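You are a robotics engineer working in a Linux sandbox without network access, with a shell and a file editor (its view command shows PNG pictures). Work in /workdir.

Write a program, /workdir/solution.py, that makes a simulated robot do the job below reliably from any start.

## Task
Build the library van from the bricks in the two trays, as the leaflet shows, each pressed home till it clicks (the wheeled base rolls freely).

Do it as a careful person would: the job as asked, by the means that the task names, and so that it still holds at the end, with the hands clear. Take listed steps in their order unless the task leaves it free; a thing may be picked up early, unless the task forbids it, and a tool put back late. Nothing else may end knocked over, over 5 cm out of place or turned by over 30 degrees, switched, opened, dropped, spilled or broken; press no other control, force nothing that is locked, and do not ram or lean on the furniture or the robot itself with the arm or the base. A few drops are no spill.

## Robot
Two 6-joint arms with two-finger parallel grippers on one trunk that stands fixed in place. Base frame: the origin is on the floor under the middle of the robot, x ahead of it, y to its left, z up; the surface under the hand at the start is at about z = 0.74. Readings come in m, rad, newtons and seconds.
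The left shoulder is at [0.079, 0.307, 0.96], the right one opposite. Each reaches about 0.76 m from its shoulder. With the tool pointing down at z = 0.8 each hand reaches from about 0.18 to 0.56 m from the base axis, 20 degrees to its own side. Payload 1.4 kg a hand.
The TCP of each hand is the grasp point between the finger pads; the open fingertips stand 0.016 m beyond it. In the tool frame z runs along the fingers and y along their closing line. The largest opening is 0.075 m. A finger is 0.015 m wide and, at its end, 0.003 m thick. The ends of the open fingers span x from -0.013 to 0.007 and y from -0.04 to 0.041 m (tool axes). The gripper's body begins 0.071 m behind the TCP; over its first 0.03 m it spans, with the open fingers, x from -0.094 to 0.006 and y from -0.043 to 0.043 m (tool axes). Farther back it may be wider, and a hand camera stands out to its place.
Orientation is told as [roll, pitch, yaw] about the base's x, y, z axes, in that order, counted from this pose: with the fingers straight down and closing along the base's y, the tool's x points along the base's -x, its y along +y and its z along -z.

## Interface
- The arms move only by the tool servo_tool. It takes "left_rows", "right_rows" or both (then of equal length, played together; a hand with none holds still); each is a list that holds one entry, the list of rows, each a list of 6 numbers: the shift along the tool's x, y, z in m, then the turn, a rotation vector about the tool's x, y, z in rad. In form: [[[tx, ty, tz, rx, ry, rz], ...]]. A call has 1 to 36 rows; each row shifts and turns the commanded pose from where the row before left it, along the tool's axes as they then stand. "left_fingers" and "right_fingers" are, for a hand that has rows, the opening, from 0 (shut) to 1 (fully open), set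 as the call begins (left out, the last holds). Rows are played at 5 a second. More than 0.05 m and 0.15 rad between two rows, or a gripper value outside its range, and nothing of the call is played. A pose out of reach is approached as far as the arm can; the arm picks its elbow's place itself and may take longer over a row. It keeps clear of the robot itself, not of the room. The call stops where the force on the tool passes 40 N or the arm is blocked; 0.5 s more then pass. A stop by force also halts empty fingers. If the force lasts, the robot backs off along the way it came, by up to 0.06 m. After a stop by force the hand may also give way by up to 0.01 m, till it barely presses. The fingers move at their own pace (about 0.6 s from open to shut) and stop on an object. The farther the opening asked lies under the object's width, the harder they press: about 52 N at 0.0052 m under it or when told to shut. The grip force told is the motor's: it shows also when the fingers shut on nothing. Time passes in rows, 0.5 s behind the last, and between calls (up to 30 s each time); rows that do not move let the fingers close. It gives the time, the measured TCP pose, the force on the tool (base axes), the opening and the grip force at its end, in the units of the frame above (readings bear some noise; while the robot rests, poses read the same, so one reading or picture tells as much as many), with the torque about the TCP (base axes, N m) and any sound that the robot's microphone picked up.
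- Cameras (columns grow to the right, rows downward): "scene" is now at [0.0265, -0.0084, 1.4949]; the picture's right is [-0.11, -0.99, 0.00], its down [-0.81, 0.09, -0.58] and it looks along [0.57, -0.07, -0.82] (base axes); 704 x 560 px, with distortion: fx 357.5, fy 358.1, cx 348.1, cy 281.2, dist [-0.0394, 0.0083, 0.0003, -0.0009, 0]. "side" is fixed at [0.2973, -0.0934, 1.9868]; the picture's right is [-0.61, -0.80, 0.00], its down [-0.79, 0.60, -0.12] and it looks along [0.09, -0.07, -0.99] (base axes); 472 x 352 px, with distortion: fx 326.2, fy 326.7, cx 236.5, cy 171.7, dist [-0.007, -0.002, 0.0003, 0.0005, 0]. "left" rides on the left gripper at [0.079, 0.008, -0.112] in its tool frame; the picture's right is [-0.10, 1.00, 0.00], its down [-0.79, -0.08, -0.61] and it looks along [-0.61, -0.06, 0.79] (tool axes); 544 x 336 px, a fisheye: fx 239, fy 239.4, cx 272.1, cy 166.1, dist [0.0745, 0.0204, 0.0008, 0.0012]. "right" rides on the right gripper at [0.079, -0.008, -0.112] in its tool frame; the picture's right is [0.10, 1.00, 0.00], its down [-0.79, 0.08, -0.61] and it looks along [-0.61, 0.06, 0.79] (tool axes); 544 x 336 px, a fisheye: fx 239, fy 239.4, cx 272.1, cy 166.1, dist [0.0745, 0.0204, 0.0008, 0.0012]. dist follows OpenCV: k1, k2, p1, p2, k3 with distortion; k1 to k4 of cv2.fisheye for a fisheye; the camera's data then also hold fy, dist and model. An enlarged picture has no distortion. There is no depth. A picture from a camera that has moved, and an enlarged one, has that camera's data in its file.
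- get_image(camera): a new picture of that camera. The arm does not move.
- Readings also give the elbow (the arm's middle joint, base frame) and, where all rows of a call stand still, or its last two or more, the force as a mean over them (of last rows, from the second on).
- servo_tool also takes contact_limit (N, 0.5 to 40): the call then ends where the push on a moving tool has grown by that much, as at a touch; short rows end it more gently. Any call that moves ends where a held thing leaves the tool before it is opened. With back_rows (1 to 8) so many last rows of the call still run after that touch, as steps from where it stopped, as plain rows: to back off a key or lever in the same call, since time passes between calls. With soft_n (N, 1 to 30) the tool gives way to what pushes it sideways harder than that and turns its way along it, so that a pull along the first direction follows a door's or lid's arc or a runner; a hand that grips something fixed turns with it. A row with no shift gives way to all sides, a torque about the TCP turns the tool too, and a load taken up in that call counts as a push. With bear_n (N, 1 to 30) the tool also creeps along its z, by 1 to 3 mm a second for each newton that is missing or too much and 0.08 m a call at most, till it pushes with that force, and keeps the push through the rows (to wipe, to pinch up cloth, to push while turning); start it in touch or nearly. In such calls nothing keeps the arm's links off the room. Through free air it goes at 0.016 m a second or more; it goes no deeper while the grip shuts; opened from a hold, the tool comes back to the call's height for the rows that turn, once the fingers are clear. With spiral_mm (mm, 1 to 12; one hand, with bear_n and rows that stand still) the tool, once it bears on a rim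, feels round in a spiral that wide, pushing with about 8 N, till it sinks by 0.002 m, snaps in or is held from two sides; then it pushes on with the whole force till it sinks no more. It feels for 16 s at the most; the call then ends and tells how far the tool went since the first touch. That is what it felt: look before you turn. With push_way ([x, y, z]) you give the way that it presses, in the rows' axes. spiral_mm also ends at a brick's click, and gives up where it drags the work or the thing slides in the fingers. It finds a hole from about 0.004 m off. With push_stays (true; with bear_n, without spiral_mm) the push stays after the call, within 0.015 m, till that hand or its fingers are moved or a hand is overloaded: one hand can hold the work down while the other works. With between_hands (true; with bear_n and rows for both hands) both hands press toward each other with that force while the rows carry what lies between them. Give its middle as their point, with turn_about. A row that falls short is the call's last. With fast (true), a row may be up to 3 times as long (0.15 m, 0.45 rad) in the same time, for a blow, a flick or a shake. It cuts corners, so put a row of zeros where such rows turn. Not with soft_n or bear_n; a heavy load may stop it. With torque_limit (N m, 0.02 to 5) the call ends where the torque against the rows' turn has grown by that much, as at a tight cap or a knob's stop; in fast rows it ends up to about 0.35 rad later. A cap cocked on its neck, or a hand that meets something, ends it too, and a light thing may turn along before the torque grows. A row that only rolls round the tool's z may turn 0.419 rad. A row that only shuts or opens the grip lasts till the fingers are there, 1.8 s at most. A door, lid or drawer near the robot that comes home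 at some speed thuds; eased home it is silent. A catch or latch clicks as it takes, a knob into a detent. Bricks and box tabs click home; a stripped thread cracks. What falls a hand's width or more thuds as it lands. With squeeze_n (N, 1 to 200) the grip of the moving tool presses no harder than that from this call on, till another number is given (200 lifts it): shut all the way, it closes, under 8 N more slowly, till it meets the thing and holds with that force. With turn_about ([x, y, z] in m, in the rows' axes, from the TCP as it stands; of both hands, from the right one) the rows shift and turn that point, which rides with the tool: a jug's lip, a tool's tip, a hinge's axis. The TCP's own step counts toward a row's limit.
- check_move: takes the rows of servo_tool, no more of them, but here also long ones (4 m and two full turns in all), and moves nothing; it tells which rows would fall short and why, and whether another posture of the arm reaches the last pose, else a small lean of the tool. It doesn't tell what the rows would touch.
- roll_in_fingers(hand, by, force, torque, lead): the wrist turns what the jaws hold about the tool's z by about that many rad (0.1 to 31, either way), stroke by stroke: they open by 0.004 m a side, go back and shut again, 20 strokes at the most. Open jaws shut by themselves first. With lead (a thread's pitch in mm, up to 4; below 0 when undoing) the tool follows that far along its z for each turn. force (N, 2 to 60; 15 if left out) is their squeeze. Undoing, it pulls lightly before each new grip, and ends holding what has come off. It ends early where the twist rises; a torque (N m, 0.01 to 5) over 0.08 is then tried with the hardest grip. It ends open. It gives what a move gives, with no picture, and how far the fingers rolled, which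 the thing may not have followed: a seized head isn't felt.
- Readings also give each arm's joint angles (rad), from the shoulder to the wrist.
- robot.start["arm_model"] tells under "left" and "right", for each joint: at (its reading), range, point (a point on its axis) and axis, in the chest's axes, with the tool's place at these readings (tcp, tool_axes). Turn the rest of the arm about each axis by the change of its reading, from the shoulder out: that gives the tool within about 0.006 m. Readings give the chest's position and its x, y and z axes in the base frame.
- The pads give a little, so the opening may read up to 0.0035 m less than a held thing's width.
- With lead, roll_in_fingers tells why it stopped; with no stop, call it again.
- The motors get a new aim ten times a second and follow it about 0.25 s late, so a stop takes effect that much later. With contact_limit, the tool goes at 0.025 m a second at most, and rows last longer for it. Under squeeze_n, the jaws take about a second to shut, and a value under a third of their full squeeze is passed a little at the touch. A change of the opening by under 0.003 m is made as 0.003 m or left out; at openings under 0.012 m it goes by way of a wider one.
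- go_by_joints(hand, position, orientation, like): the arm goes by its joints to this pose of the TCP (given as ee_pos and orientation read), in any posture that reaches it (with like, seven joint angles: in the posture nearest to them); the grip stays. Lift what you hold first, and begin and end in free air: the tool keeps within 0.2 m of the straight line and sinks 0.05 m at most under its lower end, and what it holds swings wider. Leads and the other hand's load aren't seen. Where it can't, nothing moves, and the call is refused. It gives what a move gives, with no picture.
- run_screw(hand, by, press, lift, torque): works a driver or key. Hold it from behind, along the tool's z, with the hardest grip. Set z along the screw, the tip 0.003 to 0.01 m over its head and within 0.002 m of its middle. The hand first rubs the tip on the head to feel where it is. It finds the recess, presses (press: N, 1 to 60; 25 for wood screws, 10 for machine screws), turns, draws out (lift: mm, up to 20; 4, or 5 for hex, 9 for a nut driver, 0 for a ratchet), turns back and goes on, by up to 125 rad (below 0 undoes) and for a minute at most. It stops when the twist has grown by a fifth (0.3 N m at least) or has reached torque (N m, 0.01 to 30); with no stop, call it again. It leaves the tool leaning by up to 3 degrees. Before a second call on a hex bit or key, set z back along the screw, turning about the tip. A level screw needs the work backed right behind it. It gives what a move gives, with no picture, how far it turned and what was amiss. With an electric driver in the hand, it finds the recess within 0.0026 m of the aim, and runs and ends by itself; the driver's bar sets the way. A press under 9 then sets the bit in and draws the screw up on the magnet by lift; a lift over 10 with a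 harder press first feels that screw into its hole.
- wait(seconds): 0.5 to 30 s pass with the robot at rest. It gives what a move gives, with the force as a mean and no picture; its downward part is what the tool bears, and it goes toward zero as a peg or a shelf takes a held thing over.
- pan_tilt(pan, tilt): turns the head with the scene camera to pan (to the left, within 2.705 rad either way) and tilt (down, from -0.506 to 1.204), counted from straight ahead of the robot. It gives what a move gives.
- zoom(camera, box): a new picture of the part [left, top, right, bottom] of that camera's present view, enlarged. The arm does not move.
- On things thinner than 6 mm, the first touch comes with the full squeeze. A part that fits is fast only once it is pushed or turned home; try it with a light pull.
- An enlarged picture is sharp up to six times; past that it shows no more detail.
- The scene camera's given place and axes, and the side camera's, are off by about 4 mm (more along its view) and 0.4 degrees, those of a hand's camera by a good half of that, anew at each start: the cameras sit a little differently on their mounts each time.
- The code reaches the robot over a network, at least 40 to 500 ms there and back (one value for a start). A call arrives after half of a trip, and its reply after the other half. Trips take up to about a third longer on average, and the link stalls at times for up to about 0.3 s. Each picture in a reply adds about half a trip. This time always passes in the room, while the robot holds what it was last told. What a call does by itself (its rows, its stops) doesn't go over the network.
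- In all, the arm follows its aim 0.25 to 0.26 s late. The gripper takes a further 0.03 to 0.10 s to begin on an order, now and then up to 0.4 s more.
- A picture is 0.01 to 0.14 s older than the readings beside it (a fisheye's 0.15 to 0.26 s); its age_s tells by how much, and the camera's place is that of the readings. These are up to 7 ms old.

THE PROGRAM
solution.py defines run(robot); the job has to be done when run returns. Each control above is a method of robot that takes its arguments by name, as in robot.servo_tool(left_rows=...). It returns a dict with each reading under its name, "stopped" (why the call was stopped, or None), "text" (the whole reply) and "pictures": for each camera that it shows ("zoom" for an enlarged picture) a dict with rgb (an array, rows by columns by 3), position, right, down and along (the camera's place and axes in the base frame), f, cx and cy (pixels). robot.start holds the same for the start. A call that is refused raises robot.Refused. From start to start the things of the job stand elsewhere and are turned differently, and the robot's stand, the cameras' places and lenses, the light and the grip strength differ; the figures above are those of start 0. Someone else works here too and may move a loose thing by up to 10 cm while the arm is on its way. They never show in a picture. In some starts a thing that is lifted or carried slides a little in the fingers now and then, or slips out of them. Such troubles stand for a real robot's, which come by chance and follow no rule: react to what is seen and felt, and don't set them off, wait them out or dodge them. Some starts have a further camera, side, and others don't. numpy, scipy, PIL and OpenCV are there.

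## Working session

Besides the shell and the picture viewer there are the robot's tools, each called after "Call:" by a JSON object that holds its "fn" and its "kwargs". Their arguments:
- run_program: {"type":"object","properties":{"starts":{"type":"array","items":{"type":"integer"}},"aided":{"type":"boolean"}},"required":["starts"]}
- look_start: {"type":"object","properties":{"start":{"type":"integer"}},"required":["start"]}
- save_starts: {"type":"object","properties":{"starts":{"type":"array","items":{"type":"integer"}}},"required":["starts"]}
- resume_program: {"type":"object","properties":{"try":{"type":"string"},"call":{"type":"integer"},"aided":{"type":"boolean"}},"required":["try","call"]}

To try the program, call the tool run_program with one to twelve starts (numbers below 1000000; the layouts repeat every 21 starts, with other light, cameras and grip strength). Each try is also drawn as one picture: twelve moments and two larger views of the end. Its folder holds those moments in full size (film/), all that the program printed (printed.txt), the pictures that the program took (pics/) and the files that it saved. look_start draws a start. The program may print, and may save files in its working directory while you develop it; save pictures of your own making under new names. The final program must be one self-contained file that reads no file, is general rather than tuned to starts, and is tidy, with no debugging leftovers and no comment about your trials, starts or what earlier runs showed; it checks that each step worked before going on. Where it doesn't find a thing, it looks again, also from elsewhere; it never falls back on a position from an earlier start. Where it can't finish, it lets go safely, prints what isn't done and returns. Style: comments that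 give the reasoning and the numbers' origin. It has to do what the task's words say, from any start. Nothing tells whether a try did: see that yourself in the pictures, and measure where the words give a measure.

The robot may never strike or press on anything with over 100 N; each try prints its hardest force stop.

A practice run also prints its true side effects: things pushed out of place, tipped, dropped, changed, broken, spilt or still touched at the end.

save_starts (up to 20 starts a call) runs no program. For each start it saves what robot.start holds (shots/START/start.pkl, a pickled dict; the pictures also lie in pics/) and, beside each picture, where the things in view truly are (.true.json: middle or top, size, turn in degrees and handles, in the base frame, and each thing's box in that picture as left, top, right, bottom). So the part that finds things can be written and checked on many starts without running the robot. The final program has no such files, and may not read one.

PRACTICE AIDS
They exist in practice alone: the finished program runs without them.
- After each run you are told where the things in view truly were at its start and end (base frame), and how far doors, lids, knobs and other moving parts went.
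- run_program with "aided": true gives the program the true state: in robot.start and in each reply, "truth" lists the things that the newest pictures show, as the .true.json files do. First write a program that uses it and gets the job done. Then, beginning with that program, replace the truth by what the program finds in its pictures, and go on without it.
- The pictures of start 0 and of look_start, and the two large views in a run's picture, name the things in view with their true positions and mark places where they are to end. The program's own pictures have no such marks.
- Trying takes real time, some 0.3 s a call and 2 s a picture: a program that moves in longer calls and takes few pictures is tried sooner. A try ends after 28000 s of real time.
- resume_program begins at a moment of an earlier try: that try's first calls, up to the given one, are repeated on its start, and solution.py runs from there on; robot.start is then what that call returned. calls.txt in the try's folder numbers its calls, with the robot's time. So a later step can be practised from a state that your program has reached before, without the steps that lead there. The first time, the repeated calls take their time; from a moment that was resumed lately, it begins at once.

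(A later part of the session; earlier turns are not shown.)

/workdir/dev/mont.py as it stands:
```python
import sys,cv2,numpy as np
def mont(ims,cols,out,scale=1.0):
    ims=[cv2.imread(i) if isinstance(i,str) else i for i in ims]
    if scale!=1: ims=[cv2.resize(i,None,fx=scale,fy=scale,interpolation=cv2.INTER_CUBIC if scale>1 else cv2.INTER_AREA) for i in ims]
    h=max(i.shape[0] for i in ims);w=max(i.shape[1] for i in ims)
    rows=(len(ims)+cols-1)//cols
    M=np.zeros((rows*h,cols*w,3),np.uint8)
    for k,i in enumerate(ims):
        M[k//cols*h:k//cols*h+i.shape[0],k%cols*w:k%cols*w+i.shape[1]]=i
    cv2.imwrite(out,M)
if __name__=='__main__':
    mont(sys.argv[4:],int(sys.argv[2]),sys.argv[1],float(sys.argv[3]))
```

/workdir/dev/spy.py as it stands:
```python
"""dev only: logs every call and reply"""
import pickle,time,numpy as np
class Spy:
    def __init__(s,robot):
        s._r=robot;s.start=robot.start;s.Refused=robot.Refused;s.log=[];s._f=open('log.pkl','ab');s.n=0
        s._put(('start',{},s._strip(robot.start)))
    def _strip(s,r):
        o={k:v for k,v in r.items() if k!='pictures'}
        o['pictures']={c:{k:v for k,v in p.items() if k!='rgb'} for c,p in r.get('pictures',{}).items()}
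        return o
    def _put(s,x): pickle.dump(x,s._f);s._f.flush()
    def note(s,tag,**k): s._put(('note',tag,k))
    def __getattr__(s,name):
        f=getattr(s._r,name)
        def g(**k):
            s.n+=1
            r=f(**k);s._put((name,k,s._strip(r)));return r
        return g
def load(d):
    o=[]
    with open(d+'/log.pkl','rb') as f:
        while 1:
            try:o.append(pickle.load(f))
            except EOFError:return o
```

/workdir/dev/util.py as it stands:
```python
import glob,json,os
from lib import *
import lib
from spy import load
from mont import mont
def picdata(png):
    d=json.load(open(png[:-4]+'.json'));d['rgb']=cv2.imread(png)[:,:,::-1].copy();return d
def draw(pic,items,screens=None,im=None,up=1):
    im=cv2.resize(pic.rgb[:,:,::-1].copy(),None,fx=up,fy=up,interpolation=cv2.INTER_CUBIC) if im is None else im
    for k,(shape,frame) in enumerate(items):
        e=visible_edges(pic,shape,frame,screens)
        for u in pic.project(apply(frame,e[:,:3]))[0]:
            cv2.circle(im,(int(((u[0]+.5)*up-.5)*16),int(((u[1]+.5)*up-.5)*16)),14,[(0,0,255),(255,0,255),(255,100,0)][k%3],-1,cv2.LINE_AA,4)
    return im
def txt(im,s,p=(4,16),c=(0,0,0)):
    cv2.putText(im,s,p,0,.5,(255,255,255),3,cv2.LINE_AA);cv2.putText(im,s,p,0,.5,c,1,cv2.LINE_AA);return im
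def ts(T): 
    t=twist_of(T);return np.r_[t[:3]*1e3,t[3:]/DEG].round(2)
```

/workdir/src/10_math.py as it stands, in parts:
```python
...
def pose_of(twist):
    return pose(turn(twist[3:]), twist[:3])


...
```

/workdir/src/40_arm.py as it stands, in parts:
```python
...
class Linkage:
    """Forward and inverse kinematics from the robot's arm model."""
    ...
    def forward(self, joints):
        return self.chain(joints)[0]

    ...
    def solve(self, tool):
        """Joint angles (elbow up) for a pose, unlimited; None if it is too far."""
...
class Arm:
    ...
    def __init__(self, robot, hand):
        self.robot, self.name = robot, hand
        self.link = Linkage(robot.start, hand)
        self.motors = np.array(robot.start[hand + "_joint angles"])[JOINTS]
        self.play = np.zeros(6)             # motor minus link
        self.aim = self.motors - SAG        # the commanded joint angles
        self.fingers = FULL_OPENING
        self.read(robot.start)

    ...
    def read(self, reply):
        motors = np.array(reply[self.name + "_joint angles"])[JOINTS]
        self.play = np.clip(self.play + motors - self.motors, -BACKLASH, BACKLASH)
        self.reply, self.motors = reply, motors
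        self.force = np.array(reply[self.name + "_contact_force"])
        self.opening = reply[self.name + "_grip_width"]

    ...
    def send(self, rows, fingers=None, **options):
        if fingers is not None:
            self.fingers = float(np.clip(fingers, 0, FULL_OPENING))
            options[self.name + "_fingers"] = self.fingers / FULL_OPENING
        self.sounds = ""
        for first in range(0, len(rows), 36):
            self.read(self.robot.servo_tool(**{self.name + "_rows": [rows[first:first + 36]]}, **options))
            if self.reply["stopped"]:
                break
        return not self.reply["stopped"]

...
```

View /workdir/dev/m1.png

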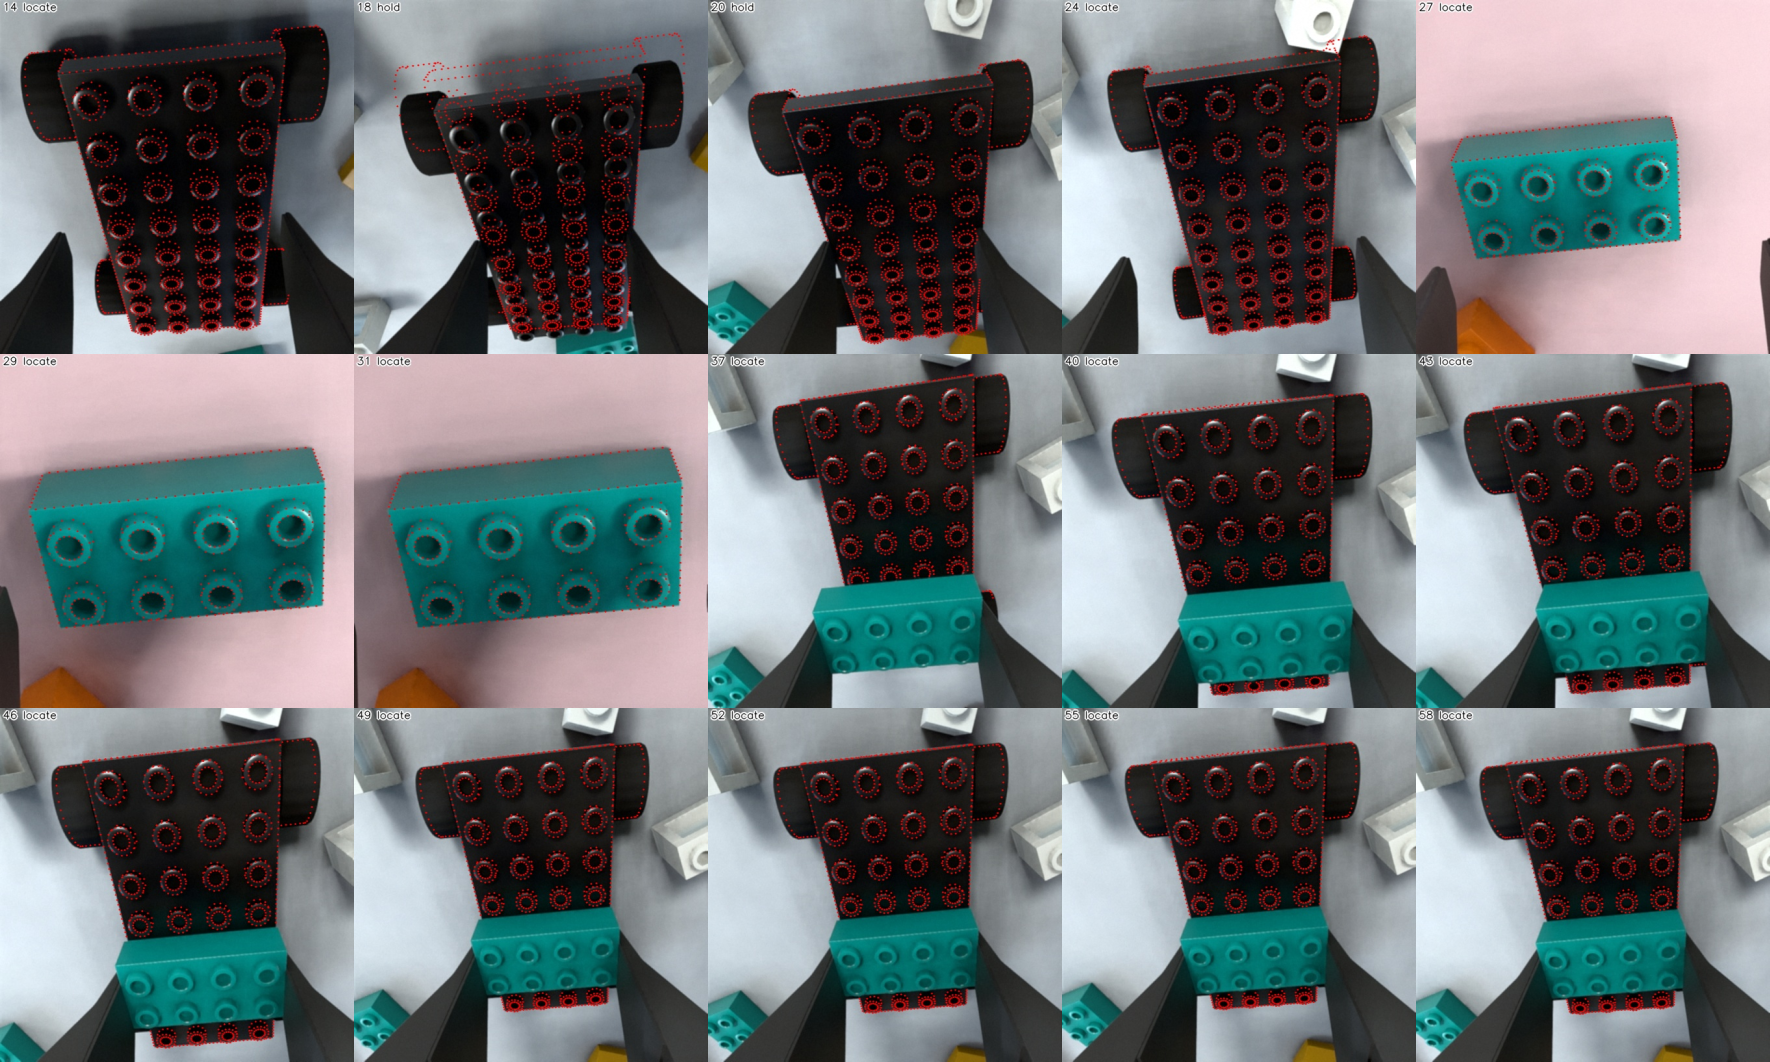

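View /workdir/dev/m2.png

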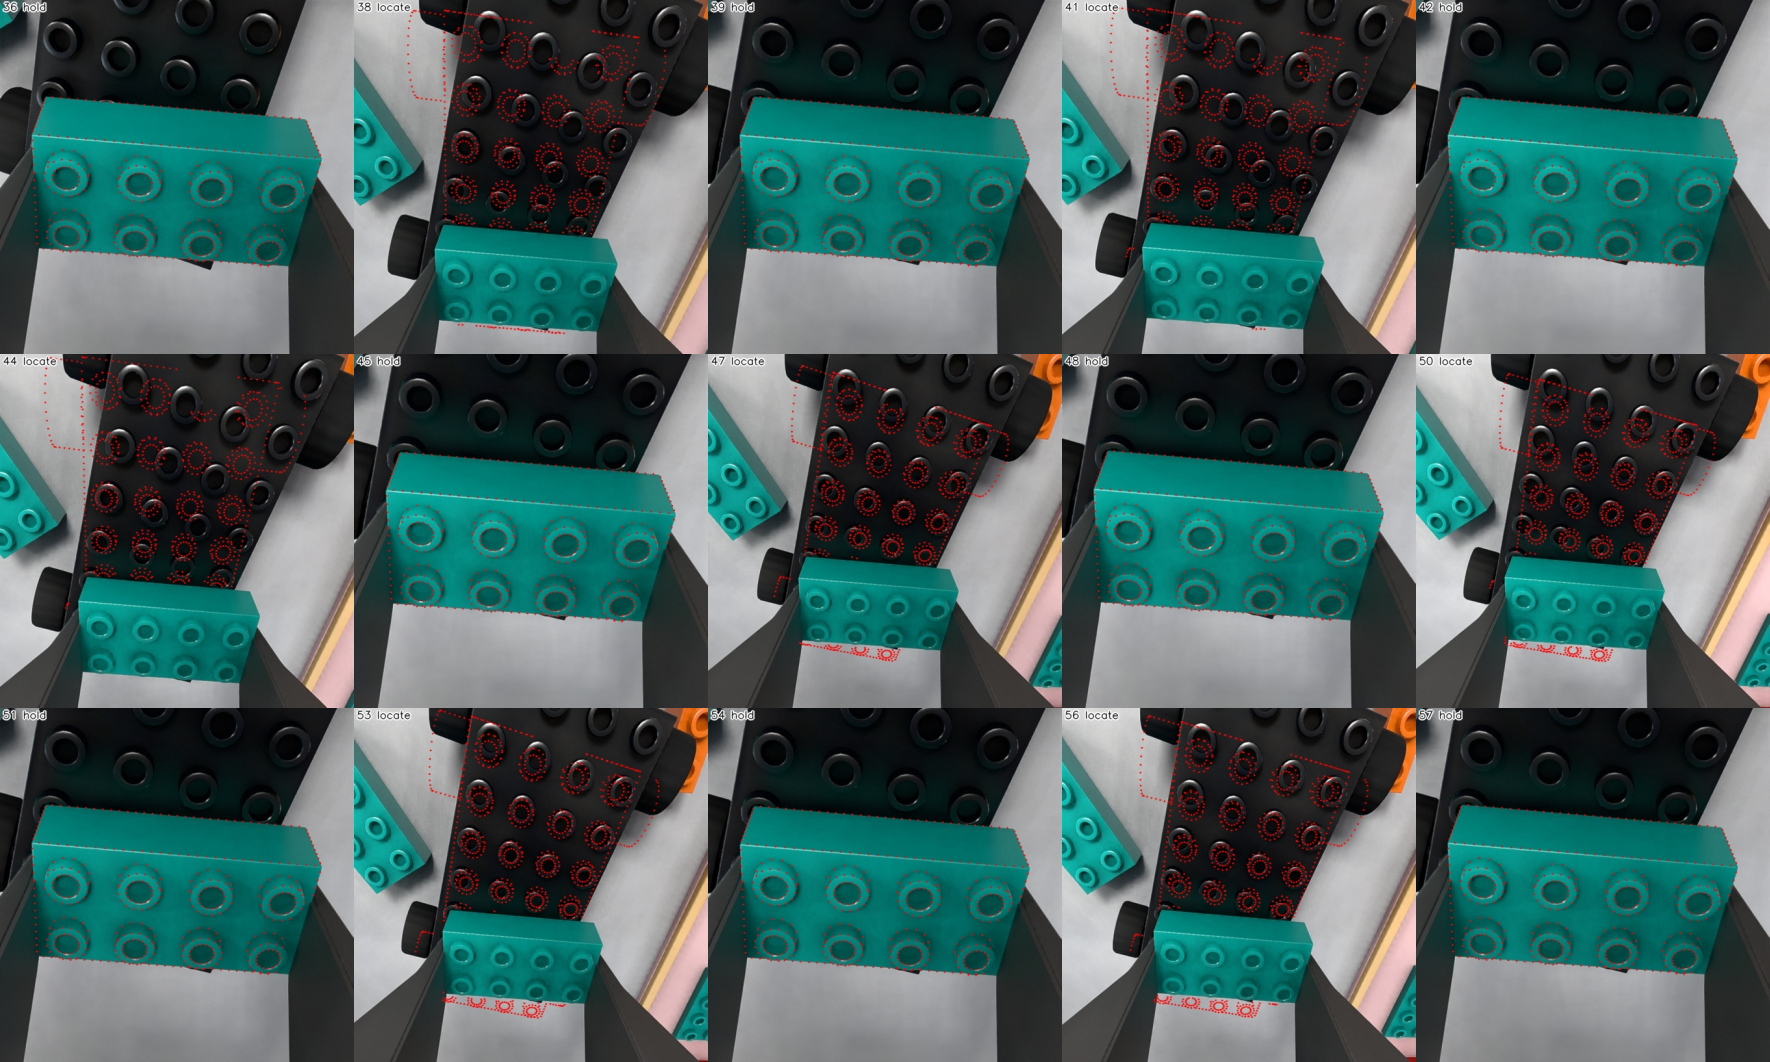

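```bash
cd /workdir && cat > dev/c7.py <<'E'
import sys; sys.path.insert(0,'/workdir/dev')
from util import *
def replay(d,h):
    L=load(d);st=L[0][2];link=Linkage(st,h)
    q=np.array(st[h+'_joint angles'])[JOINTS];T=link.forward(q);out=[]
    for l in L[1:]:
        if l[0]=='servo_tool' and h+'_rows' in l[1]:
            A=[]
            for r in l[1][h+'_rows'][0]: T=T@pose_of(np.array(r));A.append(link.solve(T))
            out.append((np.array(A),np.array(l[2][h+'_joint angles'])[JOINTS],l[2],l[1]))
    return link,q,out
if __name__=='__main__':
    link,q,O=replay(sys.argv[1],sys.argv[2]);pa=q
    for i,(A,q2,r,k) in enumerate(O):
        if int(sys.argv[3])<=i<int(sys.argv[4]):
            f=lambda v:' '.join('%5.0f'%x for x in v*1e3)
            print('%3d n%2d daim'%(i,len(A)),f(A[-1]-pa),'| dq',f(q2-q),'| lead',f(A[-1]-q2),'| F',np.array(r[sys.argv[2]+'_contact_force']))
        q=q2;pa=A[-1]
E
python3 dev/c7.py runs/008_start5 left 56 106; python3 dev/c7.py runs/010_start9 left 0 30
```

```text
 56 n 2 daim    -0     3     0    -0     0     0 | dq     0     0     0    -2     0     0 | lead    -0    29    -7     3    -9     2 | F [-2.3  0.9  1.6]
 57 n 4 daim    -7     6   -30    -6    27    12 | dq    -5    11   -27     0     8     4 | lead    -3    23   -10    -4    10    11 | F [-6.5  3.7  0.5]
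 58 n 4 daim    14   -58    58    -6   -20   -11 | dq     7    -2    32     0    -1     0 | lead     4   -32    16   -10    -8    -1 | F [ 5.9 -3.1 -1.8]
 59 n 2 daim     0     0     0     0     0     0 | dq     0     0     0     0     0     0 | lead     4   -32    16   -10    -8    -1 | F [ 6.4 -2.5 -1. ]
 60 n 2 daim     0    -0    -7    -0    -0     0 | dq     0     0     0     0     0     0 | lead     4   -32     9   -10    -8    -1 | F [ 5.7 -1.5 -0.4]
 61 n 2 daim     0    -0    -7    -0    -0     0 | dq     0    -2     0     0     0     0 | lead     4   -30     2   -10    -8    -1 | F [ 1.6  0.1 -2.5]
 62 n 2 daim     0    -0    -3    -0    -0     0 | dq     0     0     0     0     0     0 | lead     4   -30    -1   -10    -8    -1 | F [ 2.4 -0.6 -1.4]
 63 n 2 daim     0    -0    -3    -0    -0     0 | dq     0     0     0     0     0     0 | lead     4   -30    -4   -10    -8    -1 | F [ 1.  -0.5 -1.4]
 64 n 2 daim     0    -0    -3    -0    -0     0 | dq     0     0    -2     2     0     0 | lead     4   -30    -5   -12    -8    -1 | F [-0.6  0.7 -2.4]
 65 n 2 daim     0    -0    -3    -0    -0     0 | dq     0   -10     0    -9     0     0 | lead     4   -20    -8    -3    -8    -1 | F [ 3.3 -1.  -0.4]
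 66 n 2 daim     0    -0    -3    -0    -0     0 | dq     0     0     0     0     0     0 | lead     4   -20   -11    -3    -8    -1 | F [ 1.3 -0.9 -2.3]
 67 n 2 daim     0    -0    -3    -0    -0     0 | dq     0     0     0     0     0     0 | lead     4   -20   -14    -3    -8    -1 | F [-1.6  0.9 -1.4]
 68 n 2 daim     0    -0    -3    -0    -0     0 | dq     0     0    -3     0     0     0 | lead     4   -20   -14    -3    -8    -1 | F [ 0.5  1.  -1.4]
 69 n 2 daim     0    -0    -3    -0    -0     0 | dq     0     0    -6     2     0     0 | lead     4   -20   -11    -5    -8    -1 | F [-0.3  1.2 -1.9]
 70 n 2 daim     0    -0    -3    -0    -0     0 | dq    -2     0    -3    -2     0     0 | lead     6   -20   -11    -3    -8    -1 | F [-1.  -0.1 -1.6]
 71 n 2 daim     0    -0    -3    -0    -0     0 | dq     0     0    -4     0     0     0 | lead     6   -20   -10    -3    -8    -1 | F [-0.9  0.7 -2.1]
 72 n 2 daim    -0     0    14     0     0    -0 | dq     0     0     0     0     0     0 | lead     6   -20     4    -3    -8    -1 | F [ 2.7 -1.8 -0.5]
 73 n 2 daim    -0     0     3     0     0    -0 | dq     2     0     0     0     0     0 | lead     4   -20     7    -3    -8    -1 | F [ 4.6 -1.7 -0.9]
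 74 n 2 daim    -0     0     3     0     0    -0 | dq    -2     0     0     0     0     0 | lead     6   -20    10    -3    -8    -1 | F [ 3.4 -1.3 -1.4]
 75 n 2 daim    -0     0     3     0     0    -0 | dq     2     0     0     2     0     0 | lead     4   -20    13    -5    -8    -1 | F [ 3.4 -1.8 -1.2]
 76 n 2 daim    -0     0     3     0     0    -0 | dq     0     0     2    -2     0     0 | lead     4   -20    14    -3    -8    -1 | F [ 7.5 -2.3  0.1]
 77 n 2 daim    -0     0     3     0     0    -0 | dq     0     0     9     0     0     0 | lead     4   -20     8    -3    -8    -1 | F [ 5.4 -2.8 -0.8]
 78 n 2 daim    -0     0     3     0     0    -0 | dq     0     0     0     0     0     0 | lead     4   -20    11    -3    -8    -1 | F [ 5.2 -2.3  0. ]
 79 n 2 daim    -0     0     3     0     0    -0 | dq     0     0     0     0     0     0 | lead     4   -20    14    -3    -8    -1 | F [ 5.1 -2.6 -0.7]
 80 n 2 daim    -0     0     3     0     0    -0 | dq     0     0    14     0     0     0 | lead     4   -20     3    -3    -8    -1 | F [ 6.5 -2.1 -1.4]
 81 n 2 daim    -0     0     3     0     0    -0 | dq     0     0     9    -4     0     0 | lead     4   -20    -3     1    -8    -1 | F [ 5.3 -3.  -2.3]
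 82 n 2 daim    -0     0     3     0     0    -0 | dq     0     0     0     2     0     0 | lead     4   -20     0    -1    -8    -1 | F [ 3.1 -0.9 -1.6]
 83 n 4 daim   -16    52   -28   -34    -7   -11 | dq    -7     9   -16   -17    -6    -2 | lead    -5    23   -12   -18   -10   -10 | F [-6.7  2.9  0.7]
 84 n 4 daim    14    -2    28    48    25     1 | dq     7     1    10    14     7    -2 | lead     2    20     6    16     8    -7 | F [1.5 0.1 1. ]
 85 n 2 daim     0     0     0     0     0     0 | dq     0     0     0     0     0     0 | lead     2    20     6    16     8    -7 | F [ 1.7 -0.2  1.3]
 86 n 2 daim     0     0     0    -5    -0     0 | dq     0     0     0     1     0     0 | lead     2    20     6    11     8    -7 | F [-1.   0.6  1. ]
 87 n 2 daim     0     0     0    -5    -0     0 | dq     0     0     0     4     0     0 | lead     2    20     6     2     8    -7 | F [-2.8  1.4  1.4]
 88 n 2 daim     0     0     0    -3    -0     0 | dq     0     0     0    -2     0     0 | lead     2    20     6     1     8    -7 | F [-2.2  1.7  1.5]
 89 n 2 daim     0     0     0    -3    -0     0 | dq    -2     0     0     2     0     0 | lead     4    20     6    -4     8    -7 | F [-4.3  1.9  0.3]
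 90 n 2 daim     0     0     0    -3    -0     0 | dq     2     0     0    -4     2     0 | lead     2    20     6    -3     6    -7 | F [0.9 0.  2.3]
 91 n 2 daim     0     0     0    -3    -0     0 | dq     0     0     0     2     0     0 | lead     2    20     6    -8     6    -7 | F [-1.6  0.4  0.8]
 92 n 2 daim     0     0     0    -3    -0     0 | dq     0     0     0    -2     0     0 | lead     2    20     6    -9     6    -7 | F [-3.9  1.8  1.1]
 93 n 2 daim     0     0     0    -3    -0     0 | dq    -2     2     0     0    -2    -1 | lead     4    18     6   -12     8    -6 | F [-2.1  2.3  0.7]
 94 n 2 daim     0     0     0    -3    -0     0 | dq     2     0     0    -8     2     1 | lead     2    18     6    -7     6    -7 | F [ 1.  -1.   0.2]
 95 n 2 daim     0     0     0    -3    -0     0 | dq     0     0     0     0     0     0 | lead     2    18     6   -10     6    -7 | F [-2.2  2.2  1.9]
 96 n 2 daim    -0    -0    -0     9     0    -0 | dq     0     0     0     1     2     0 | lead     2    18     6    -2     4    -7 | F [-1.   0.5  1.8]
 97 n 2 daim    -0    -0    -0     3     0    -0 | dq     0     0     0     2    -2     0 | lead     2    18     6    -1     6    -7 | F [-2.   1.1  1.2]
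 98 n 2 daim    -0    -0    -0     3     0    -0 | dq     0     0     0    -2     0     0 | lead     2    18     6     4     6    -7 | F [-1.2  0.6  0.6]
 99 n 2 daim    -0    -0    -0     3     0    -0 | dq    -2     0     0     0     0     0 | lead     4    18     6     7     6    -7 | F [ 1.8 -0.7  1.4]
100 n 2 daim    -0    -0    -0     3     0    -0 | dq     2     2     6     4     0     0 | lead     2    16     0     6     6    -7 | F [-4.   1.3  0.3]
101 n 2 daim    -0    -0    -0     3     0    -0 | dq     0    -2     0    -2     0     0 | lead     2    18     0    11     6    -7 | F [-1.8  1.1  0.7]
102 n 2 daim    -0    -0    -0     3     0    -0 | dq     0     0     0     9     0     0 | lead     2    18     0     5     6    -7 | F [-3.6  1.9  0.7]
103 n 2 daim    -0    -0    -0     3     0    -0 | dq     0     0     0    -2     0     0 | lead     2    18     0    10     6    -7 | F [-0.2 -0.2  1.6]
104 n 2 daim    -0    -0    -0     3     0    -0 | dq     0     0     0     0     0     0 | lead     2    18     0    13     6    -7 | F [1.  0.1 1.2]
105 n 4 daim   -14   -36   -28     4   -55    13 | dq    -7    -2   -13     9   -37     0 | lead    -5   -17   -15     9   -12     5 | F [-0.5  0.7 -2. ]
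  0 n12 daim  -998  -303   -71    19   -14  -496 | dq  -991  -288   -50     4    -2  -485 | lead    -7   -15   -21    15   -12   -11 | F [ 0.2 -0.8 -3.2]
  1 n23 daim  1036  1172  -717  -188  -156  -996 | dq  1026  1143  -730  -154  -159  -997 | lead     2    14    -8   -19    -9   -10 | F [-5.9  4.   0.2]
  2 n 4 daim   -23    98   -89    65    36    38 | dq   -15    91   -82    37    18    19 | lead    -6    20   -15     9     9    10 | F [-7.   3.8  0.8]
  3 n 3 daim    28     1    -1     1   -22   -32 | dq    21     7   -14    10    -4   -14 | lead     1    15    -2    -0    -9    -8 | F [-8.4  5.4 -1.3]
  4 n 3 daim   -27   -26    -5     3   -10    32 | dq   -23    -2     4    -1   -10    12 | lead    -3    -9   -11     4    -9    11 | F [ 0.9 -1.2 -0.4]
  5 n 7 daim    34    69    59   -96    32     6 | dq    33     2    42   -65    19    14 | lead    -2    59     7   -27     4     3 | F [-3.3  2.7  6.5]
  6 n 4 daim     0     0     0     0     0     0 | dq     0     7   -11   -16    10    -1 | lead    -2    52    18   -11    -6     4 | F [-6.   2.6  6.6]
  7 n 6 daim    -3  -110   -89   108    -0    -3 | dq    -2   -29   -37    79    -1     0 | lead    -2   -29   -34    18    -5     2 | F [-0.1 -0.3 -3.6]
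  8 n30 daim    92  -147   410  -219   241  1592 | dq    88  -198   381  -197   228  1588 | lead     2    22    -5    -4     8     6 | F [ 1.2 -0.1  0.9]
  9 n 6 daim    21    39    53   -67    29    16 | dq    14    28    35   -51    26    16 | lead     9    33    14   -20    11     7 | F [-1.7  2.4  4.2]
 10 n 2 daim     0     0     0     0     0     0 | dq     8     7     8   -14     4     3 | lead     1    26     6    -6     7     4 | F [ 0.4 -1.1  1.2]
 11 n 7 daim    19  -136   -49   127     6    22 | dq    16   -82   -26   113     3    19 | lead     5   -28   -17     8    10     6 | F [-0.5  1.2 -2.9]
 12 n20 daim -1178  -961   455   266  -157  -676 | dq -1171  -974   417   266  -137  -666 | lead    -2   -15    21     8    -9    -4 | F [3.2 1.7 2.8]
 13 n21 daim   350   766    55  -408    27  1830 | dq   342   737    60  -384     8  1813 | lead     5    13    15   -16    10    13 | F [ 0.2 -0.2  2.6]
 14 n 5 daim    -7    82   -44   -65    13   -21 | dq    -2    77   -14   -67    14     0 | lead    -0    18   -15   -13     9    -8 | F [-4.9 -0.7  0.6]
 15 n 3 daim    -4   -45    -9    14   -29    -8 | dq    -3    -7    -4    -3    -7    -7 | lead    -1   -20   -20     4   -13    -9 | F [-0.9 -0.2 -2.4]
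 16 n 7 daim    -5   106    63   -97    -4    28 | dq     0    64    33   -82    -7    14 | lead    -6    21    11   -11   -10     5 | F [-0.1  0.4  2.2]
 17 n 4 daim     0     0     0     0     0     0 | dq     0     0     2    -2     0    -2 | lead    -6    21     9    -9   -10     7 | F [1.3 0.2 2.7]
 18 n 6 daim    -1  -114   -50   107    -0    -1 | dq     0   -66   -26    91     0     0 | lead    -7   -26   -15     7   -10     6 | F [-0.7 -0.7 -3.1]
 19 n23 daim   754   565 -1080   564    -8 -1254 | dq   745   517 -1079   564    -8 -1239 | lead     3    22   -16     7   -10    -9 | F [-8.9  5.3 -0.6]
 20 n 5 daim   -21   -88   158  -108    39    44 | dq   -11   -46   145  -100    20    26 | lead    -7   -20    -3    -1     9     9 | F [ 6.6 -5.5 -0.5]
 21 n 4 daim    -2    82   -51    18   -40   -37 | dq    -3    28   -21     5   -20   -21 | lead    -6    34   -34    11   -11    -7 | F [-9.   5.4  0.7]
 22 n 3 daim    24    -4     5     2    35    32 | dq    12     4   -10     7    12    16 | lead     6    26   -19     6    12     9 | F [-8.2  5.6  0.6]
 23 n 8 daim     0     0     0     0     0     0 | dq     2     0     3   -10     2     2 | lead     4    26   -22    16    10     7 | F [ 5.6 -3.5  6.7]
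 24 n 8 daim     0     0     0     0     0     0 | dq     0    -2     6    -4     0     0 | lead     4    28   -28    20    10     7 | F [ 5.5 -3.3  9.1]
 25 n 8 daim     0     0     0     0     0     0 | dq    -4   -19    40   -38     0     0 | lead     8    47   -68    58    10     7 | F [ 5.  -2.1 13. ]
 26 n 8 daim     0     0     0     0     0     0 | dq     2   -14    29   -17     0     0 | lead     6    61   -97    75    10     7 | F [ 3.6 -2.  22.4]
```

```bash
cd /workdir && ls && ls src dev runs && wc -l src/*.py dev/*.py && cat src/10_math.py src/20_shapes.py src/25_gripper.py
```

```text
dev
pics
runs
shots
solution.py
src
start0
dev:
__pycache__
a2.py
a3.py
b3.png
b5.png
c1.pkl
c1.py
c2.py
c3.pkl
c3.py
c4.py
c5.py
c6.py
c7.py
e1.py
e2.py
e3.py
e4.py
e5.py
e6.py
e7.py
e8.py
f1.py
f2.py
h.py
kin0.py
lib.py
m1.png
m2.png
mont.py
mosaic0.pkl
mosaic1.pkl
mosaic3.pkl
mosaic5.pkl
mosaic6.pkl
mosaic8.pkl
p1.py
plot.py
s1.py
s2.py
spy.py
t1.py
util.py

runs:
002_start0
003_start0
004_start1
004_start4
005_start0
005_start1
005_start3
005_start5
005_start6
005_start8
006_start0
007_start0
007_start5
007_start7
008_start5
009_start5
010_start13
010_start9

src:
10_math.py
20_shapes.py
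25_gripper.py
30_vision.py
35_survey.py
40_arm.py
45_hand.py
50_plan.py
60_work.py
    75 src/10_math.py
   211 src/20_shapes.py
    33 src/25_gripper.py
   183 src/30_vision.py
   276 src/35_survey.py
   169 src/40_arm.py
   134 src/45_hand.py
   110 src/50_plan.py
   172 src/60_work.py
    20 dev/a2.py
    20 dev/a3.py
    17 dev/c1.py
    30 dev/c2.py
    20 dev/c3.py
    36 dev/c4.py
    59 dev/c5.py
    21 dev/c6.py
    18 dev/c7.py
    40 dev/e1.py
    28 dev/e2.py
    26 dev/e3.py
    36 dev/e4.py
    39 dev/e5.py
    19 dev/e6.py
    26 dev/e7.py
    54 dev/e8.py
    25 dev/f1.py
    12 dev/f2.py
    11 dev/h.py
    34 dev/kin0.py
    21 dev/lib.py
    12 dev/mont.py
    21 dev/p1.py
    15 dev/plot.py
    35 dev/s1.py
    22 dev/s2.py
    24 dev/spy.py
    12 dev/t1.py
    18 dev/util.py
  2134 total
import copy
import itertools
import math

import cv2
import numpy as np
from scipy.spatial import ConvexHull
from scipy.spatial.transform import Rotation

MM = 0.001
DEG = math.pi / 180


# ---------------------------------------------------------------------------
# Poses (4 x 4 matrices)
# ---------------------------------------------------------------------------

def turn(vector):
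    """Rotation matrix of a rotation vector."""
    return cv2.Rodrigues(np.asarray(vector, float))[0]


def turn_vector(matrix):
    return Rotation.from_matrix(matrix).as_rotvec()


def pose(rotation=np.eye(3), position=(0, 0, 0)):
    result = np.eye(4)
    result[:3, :3] = rotation
    result[:3, 3] = position
    return result


def shift(x=0.0, y=0.0, z=0.0):
    return pose(position=(x, y, z))


def spin(x=0.0, y=0.0, z=0.0):
    return pose(turn((x, y, z)))


def flat(x, y, z, yaw):
    """Pose of something that stands level."""
    return pose(turn((0, 0, yaw)), (x, y, z))


def inverse(frame):
    return pose(frame[:3, :3].T, -frame[:3, :3].T @ frame[:3, 3])


def apply(frame, points):
    return np.asarray(points) @ frame[:3, :3].T + frame[:3, 3]


def twist_of(frame):
    """Shift and rotation vector of a pose, as six numbers."""
    return np.r_[frame[:3, 3], turn_vector(frame[:3, :3])]


def pose_of(twist):
    return pose(turn(twist[3:]), twist[:3])


def yaw_of(frame):
    return math.atan2(frame[1, 0], frame[0, 0])


def wrap(angle):
    return (angle + math.pi) % (2 * math.pi) - math.pi


def axes_pose(axes, position):
    """Pose from three rounded axes."""
    return pose(Rotation.from_matrix(np.array(axes, float).T).as_matrix(), position)


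# ---------------------------------------------------------------------------
# Models of the parts. Their measures come from fitting them to close-ups.
# A part's frame lies in the middle of its underside, x along its longer side
# (on a sloped brick: down the slope).
# ---------------------------------------------------------------------------

PITCH = 16 * MM
BRICK_HEIGHT = 19.2 * MM
PLATE_HEIGHT = 6.4 * MM
DIM = dict(gap=0.2, stud_r=4.7, stud_hole=2.9, stud_h=4.27, toe=6.6, post=4.8, sill=6.0, lintel=6.0,
           deck=32.2, deck_t=9.6, axle=49.2, axle_z=13.3, wheel_r=13.6, wheel_in=33.0, wheel_out=45.2, hub=7.7,
           round_r=7.8, keel=15.5, keel_x=60.0, keel_y=29.5, h=19.2, ph=6.4, wh=38.4)


def half_spaces(corners):
    """Rows (n, d) of the planes n.p + d <= 0 that bound the corners' hull."""
    planes = ConvexHull(corners).equations
    return planes[np.unique(planes.round(5) + 0.0, axis=0, return_index=True)[1]]


def box_corners(low, high):
    return np.array(list(itertools.product(*zip(low, high))), float)


class Solids:
    """Convex bodies, for hiding and collision tests."""

    def __init__(self, hulls=()):
        self.hulls = [np.asarray(hull) for hull in hulls]
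        planes = [half_spaces(hull) for hull in self.hulls]
        count = max([len(p) for p in planes], default=1)
        self.planes = np.array([np.resize(p, (count, 4)) for p in planes]).reshape(-1, count, 4)

    def moved(self, frame):
        other = Solids()
        other.hulls = [apply(frame, hull) for hull in self.hulls]
        other.planes = self.planes @ inverse(frame)
        return other

    def __add__(self, more):
        both = Solids()
        both.hulls = self.hulls + more.hulls
        count = max(self.planes.shape[1], more.planes.shape[1])
        both.planes = np.concatenate([p[:, np.arange(count) % p.shape[1]]
                                      for p in (self.planes, more.planes)])
        return both

    def distance(self, points):
        """A lower bound of each point's distance from the bodies; negative inside."""
        if not self.hulls:
            return np.full(len(points), np.inf)
        return (self.planes[..., :3] @ points.T + self.planes[..., 3:]).max(1).min(0)

    def hide(self, points, eye, grow=-0.15 * MM):
        """Which points cannot be seen from the eye."""
        hidden = np.zeros(len(points), bool)
        for planes in self.planes:
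            at_point = planes[:, :3] @ points.T + (planes[:, 3:] - grow)
            at_eye = (planes[:, :3] @ eye + planes[:, 3] - grow)[:, None]
            crossing = at_point / (at_point - at_eye + 1e-15)
            enter = np.where(at_point > 0, np.where(at_eye > 0, 2, crossing), 0).max(0)
            leave = np.where(at_eye > 0, crossing, 1).min(0)
            hidden |= enter < leave
        return hidden


def line(start, end):
    """Points along an edge, each followed by the edge's direction; corners are left out."""
    start, end = np.array(start, float), np.array(end, float)
    length = np.linalg.norm(end - start)
    count = max(1, int(length / (2 * MM)))
    along = (np.arange(count)[:, None] + 0.75) / (count + 0.5)
    return np.hstack([start + along * (end - start), np.tile((end - start) / length, (count, 1))])


def ring(centre, radius, axis=2, count=16):
    """The same for a circle about one of the three axes."""
    angle = (np.arange(count) + 0.5) * 2 * math.pi / count
    first, second = np.eye(3)[(axis + 1) % 3], np.eye(3)[(axis + 2) % 3]
    cos, sin = np.cos(angle)[:, None], np.sin(angle)[:, None]
    return np.hstack([centre + radius * (cos * first + sin * second), cos * second - sin * first])


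def prism(profile, low, high):
    """Corners and edges of an (x, z) outline drawn out along y."""
    ends = [[(x, y, z) for x, z in profile] for y in (low, high)]
    edges = [line(a, b) for a, b in zip(*ends)]
    edges += [line(end[i - 1], end[i]) for end in ends for i in range(len(end))]
    return np.array(ends[0] + ends[1]), np.vstack(edges)


def rectangle(half, bottom, top):
    return [(-half, bottom), (half, bottom), (half, top), (-half, top)]


class Shape:
    """Something rigid: its bodies, their edges, and its cylinders (two ends and a radius)."""

    def __init__(self, hulls, edges, studs=(), barrels=()):
        self.bare_edges = np.vstack(edges)
        self.studs = np.array(studs, float).reshape(-1, 3)
        self.barrels = list(barrels)
        self.bodies = Solids(hulls)
        radius, hole, up = DIM["stud_r"] * MM, DIM["stud_hole"] * MM, np.array([0, 0, DIM["stud_h"] * MM])
        stud = np.vstack([ring(up, radius), ring(up, hole), ring(0 * up, radius, count=12)])
        self.edges = np.vstack([self.bare_edges] + [stud + np.r_[at, 0, 0, 0] for at in self.studs])
        knob = Solids([np.vstack([ring(z, radius, count=8)[:, :3] for z in (0 * up, up)])])
        self.solids = sum((knob.moved(pose(position=at)) for at in self.studs), self.bodies)
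        self.corners = np.vstack(self.solids.hulls)
        self.low, self.high = self.corners.min(0), self.corners.max(0)
        self.middle = (self.low + self.high) / 2

    def moved(self, frame):
        other = object.__new__(Shape)
        other.bare_edges, other.edges = (np.hstack([apply(frame, e[:, :3]), e[:, 3:] @ frame[:3, :3].T])
                                         for e in (self.bare_edges, self.edges))
        other.studs, other.corners = apply(frame, self.studs), apply(frame, self.corners)
        other.barrels = [(apply(frame, a), apply(frame, b), r) for a, b, r in self.barrels]
        other.bodies, other.solids = self.bodies.moved(frame), self.solids.moved(frame)
        other.low, other.high = other.corners.min(0), other.corners.max(0)
        other.middle = (other.low + other.high) / 2
        return other

    def joined(self, other):
        """Both as one, without the studs and edges that they cover."""
        bodies = self.bodies + other.bodies
        studs = np.vstack([self.studs, other.studs])
        studs = studs[bodies.distance(studs + (0, 0, 2 * MM)) > 0]
        edges = np.vstack([self.bare_edges[other.bodies.distance(self.bare_edges[:, :3]) > 0.45 * MM],
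                           other.bare_edges])
        return Shape(bodies.hulls, [edges], studs, self.barrels + other.barrels)

    def seen_from(self, eye):
        """The edge points, with the cylinders' outlines, that show from there."""
        edges = [self.edges]
        for start, end, radius in self.barrels:
            side = np.cross(end - start, eye - start)
            side *= radius / (np.linalg.norm(side) + 1e-12)
            edges += [line(start + s, end + s) for s in (side, -side)]
        edges = np.vstack(edges)
        return edges[~self.solids.hide(edges[:, :3], eye)]


def stud_grid(columns, rows, height):
    return [((i - (columns - 1) / 2) * PITCH, (j - (rows - 1) / 2) * PITCH, height)
            for i in range(columns) for j in range(rows)]


def half_width(studs):
    return studs * PITCH / 2 - DIM["gap"] * MM


def make_brick(columns, rows, height):
    hull, edges = prism(rectangle(half_width(columns), 0, height), -half_width(rows), half_width(rows))
    return Shape([hull], [edges], stud_grid(columns, rows, height))


def make_slope(rows):
    half, height = half_width(2), DIM["h"] * MM
    profile = [(-half, 0), (half, 0), (half, DIM["toe"] * MM), (0, height), (-half, height)]
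    hull, edges = prism(profile, -half_width(rows), half_width(rows))
    return Shape([hull], [edges], stud_grid(2, rows, height)[:rows])


def make_window(columns):
    half, depth, height = half_width(columns), half_width(1), DIM["wh"] * MM
    inner, sill, lintel = half - DIM["post"] * MM, DIM["sill"] * MM, height - DIM["lintel"] * MM
    bars = [box_corners((a, -depth, c), (b, depth, d)) for a, b, c, d in (
        (-half, half, 0, sill), (-half, half, lintel, height),
        (-half, -inner, 0, height), (inner, half, 0, height))]
    edges = [prism(profile, -depth, depth)[1]
             for profile in (rectangle(half, 0, height), rectangle(inner, sill, lintel))]
    return Shape(bars, edges, stud_grid(columns, 1, height))


def make_round():
    radius, ends = DIM["round_r"] * MM, np.array([(0, 0, 0), (0, 0, DIM["h"] * MM)])
    rims = [ring(end, radius, count=24) for end in ends]
    return Shape([np.vstack([ring(end, radius, count=12)[:, :3] for end in ends])], rims,
                 ends[1:], [(ends[0], ends[1], radius)])


def make_base():
    D = {k: v * MM for k, v in DIM.items()}
    deck, edges = prism(rectangle(half_width(8), D["deck"] - D["deck_t"], D["deck"]),
                        -half_width(4), half_width(4))
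    keel, keel_edges = prism(rectangle(D["keel_x"], D["keel"], D["deck"] - D["deck_t"]), -D["keel_y"], D["keel_y"])
    hulls, edges, barrels = [deck, keel], [edges, keel_edges[keel_edges[:, 2] < D["deck"] - D["deck_t"] - MM]], []
    for x, side in itertools.product((-D["axle"], D["axle"]), (-1, 1)):
        ends = np.array([(x, side * y, D["axle_z"]) for y in (D["wheel_in"], D["wheel_out"])])
        hulls.append(np.vstack([ring(end, D["wheel_r"], 1, 14)[:, :3] for end in ends]))
        edges += [ring(end, D["wheel_r"], 1, 32) for end in ends] + [ring(ends[1], D["hub"], 1, 20)]
        barrels.append((ends[0], ends[1], D["wheel_r"]))
    return Shape(hulls, edges, stud_grid(8, 4, D["deck"]), barrels)


MAKERS = {
    "base": make_base,
    "brick 2x4": lambda: make_brick(4, 2, DIM["h"] * MM),
    "brick 1x2": lambda: make_brick(2, 1, DIM["h"] * MM),
    "plate 2x4": lambda: make_brick(4, 2, DIM["ph"] * MM),
    "plate 3x4": lambda: make_brick(4, 3, DIM["ph"] * MM),
    "slope 2x4": lambda: make_slope(4),
    "slope 2x2": lambda: make_slope(2),
    "window 1x2": lambda: make_window(2),
    "window 1x4": lambda: make_window(4),
    "round 1x1": make_round,
}
SHAPES = {name: make() for name, make in MAKERS.items()}


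# ---------------------------------------------------------------------------
# The gripper, in the tool's axes
# ---------------------------------------------------------------------------

FULL_OPENING = 0.075
FINGERTIP = 16 * MM
# Sections of a finger in mm: distance behind its tip, thickness, and how far it
# reaches along -x. It ends at x = 6 on the camera's side. Measured with the
# other hand's camera.
FINGER = np.array([(0, 3, 7), (15, 5.5, 21), (28, 10, 33), (55, 26, 58), (87, 26, 88)]) * MM
FINGER_FRONT = 6 * MM
HOUSING = [box_corners((-0.094, -0.052, -0.10), (0.008, 0.052, -0.071)),
           box_corners((-0.078, -0.034, -0.20), (-0.01, 0.034, -0.10)),
           box_corners((-0.01, -0.014, -0.128), (0.07, 0.014, -0.112)),     # the camera's stalk
           box_corners((0.066, -0.026, -0.138), (0.104, 0.026, -0.102))]    # the camera


def finger_sections(opening, side):
    """Four corners for each section: inner front, outer front, outer back, inner back."""
    return np.array([[(x, side * (opening / 2 + y), FINGERTIP - behind)
                      for x, y in ((FINGER_FRONT, 0), (FINGER_FRONT, thick), (-back, thick), (-back, 0))]
                     for behind, thick, back in FINGER])


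def make_fingers(opening):
    hulls, edges = [], []
    for side in (-1, 1):
        sections = finger_sections(opening, side)
        hulls += [np.vstack(pair) for pair in zip(sections, sections[1:])]
        edges += [line(a[corner], b[corner]) for a, b in zip(sections[:2], sections[1:]) for corner in (1, 3)]
        edges += [line(sections[0, 0], sections[0, corner]) for corner in (1, 3)]
    return Shape(hulls, edges)
```

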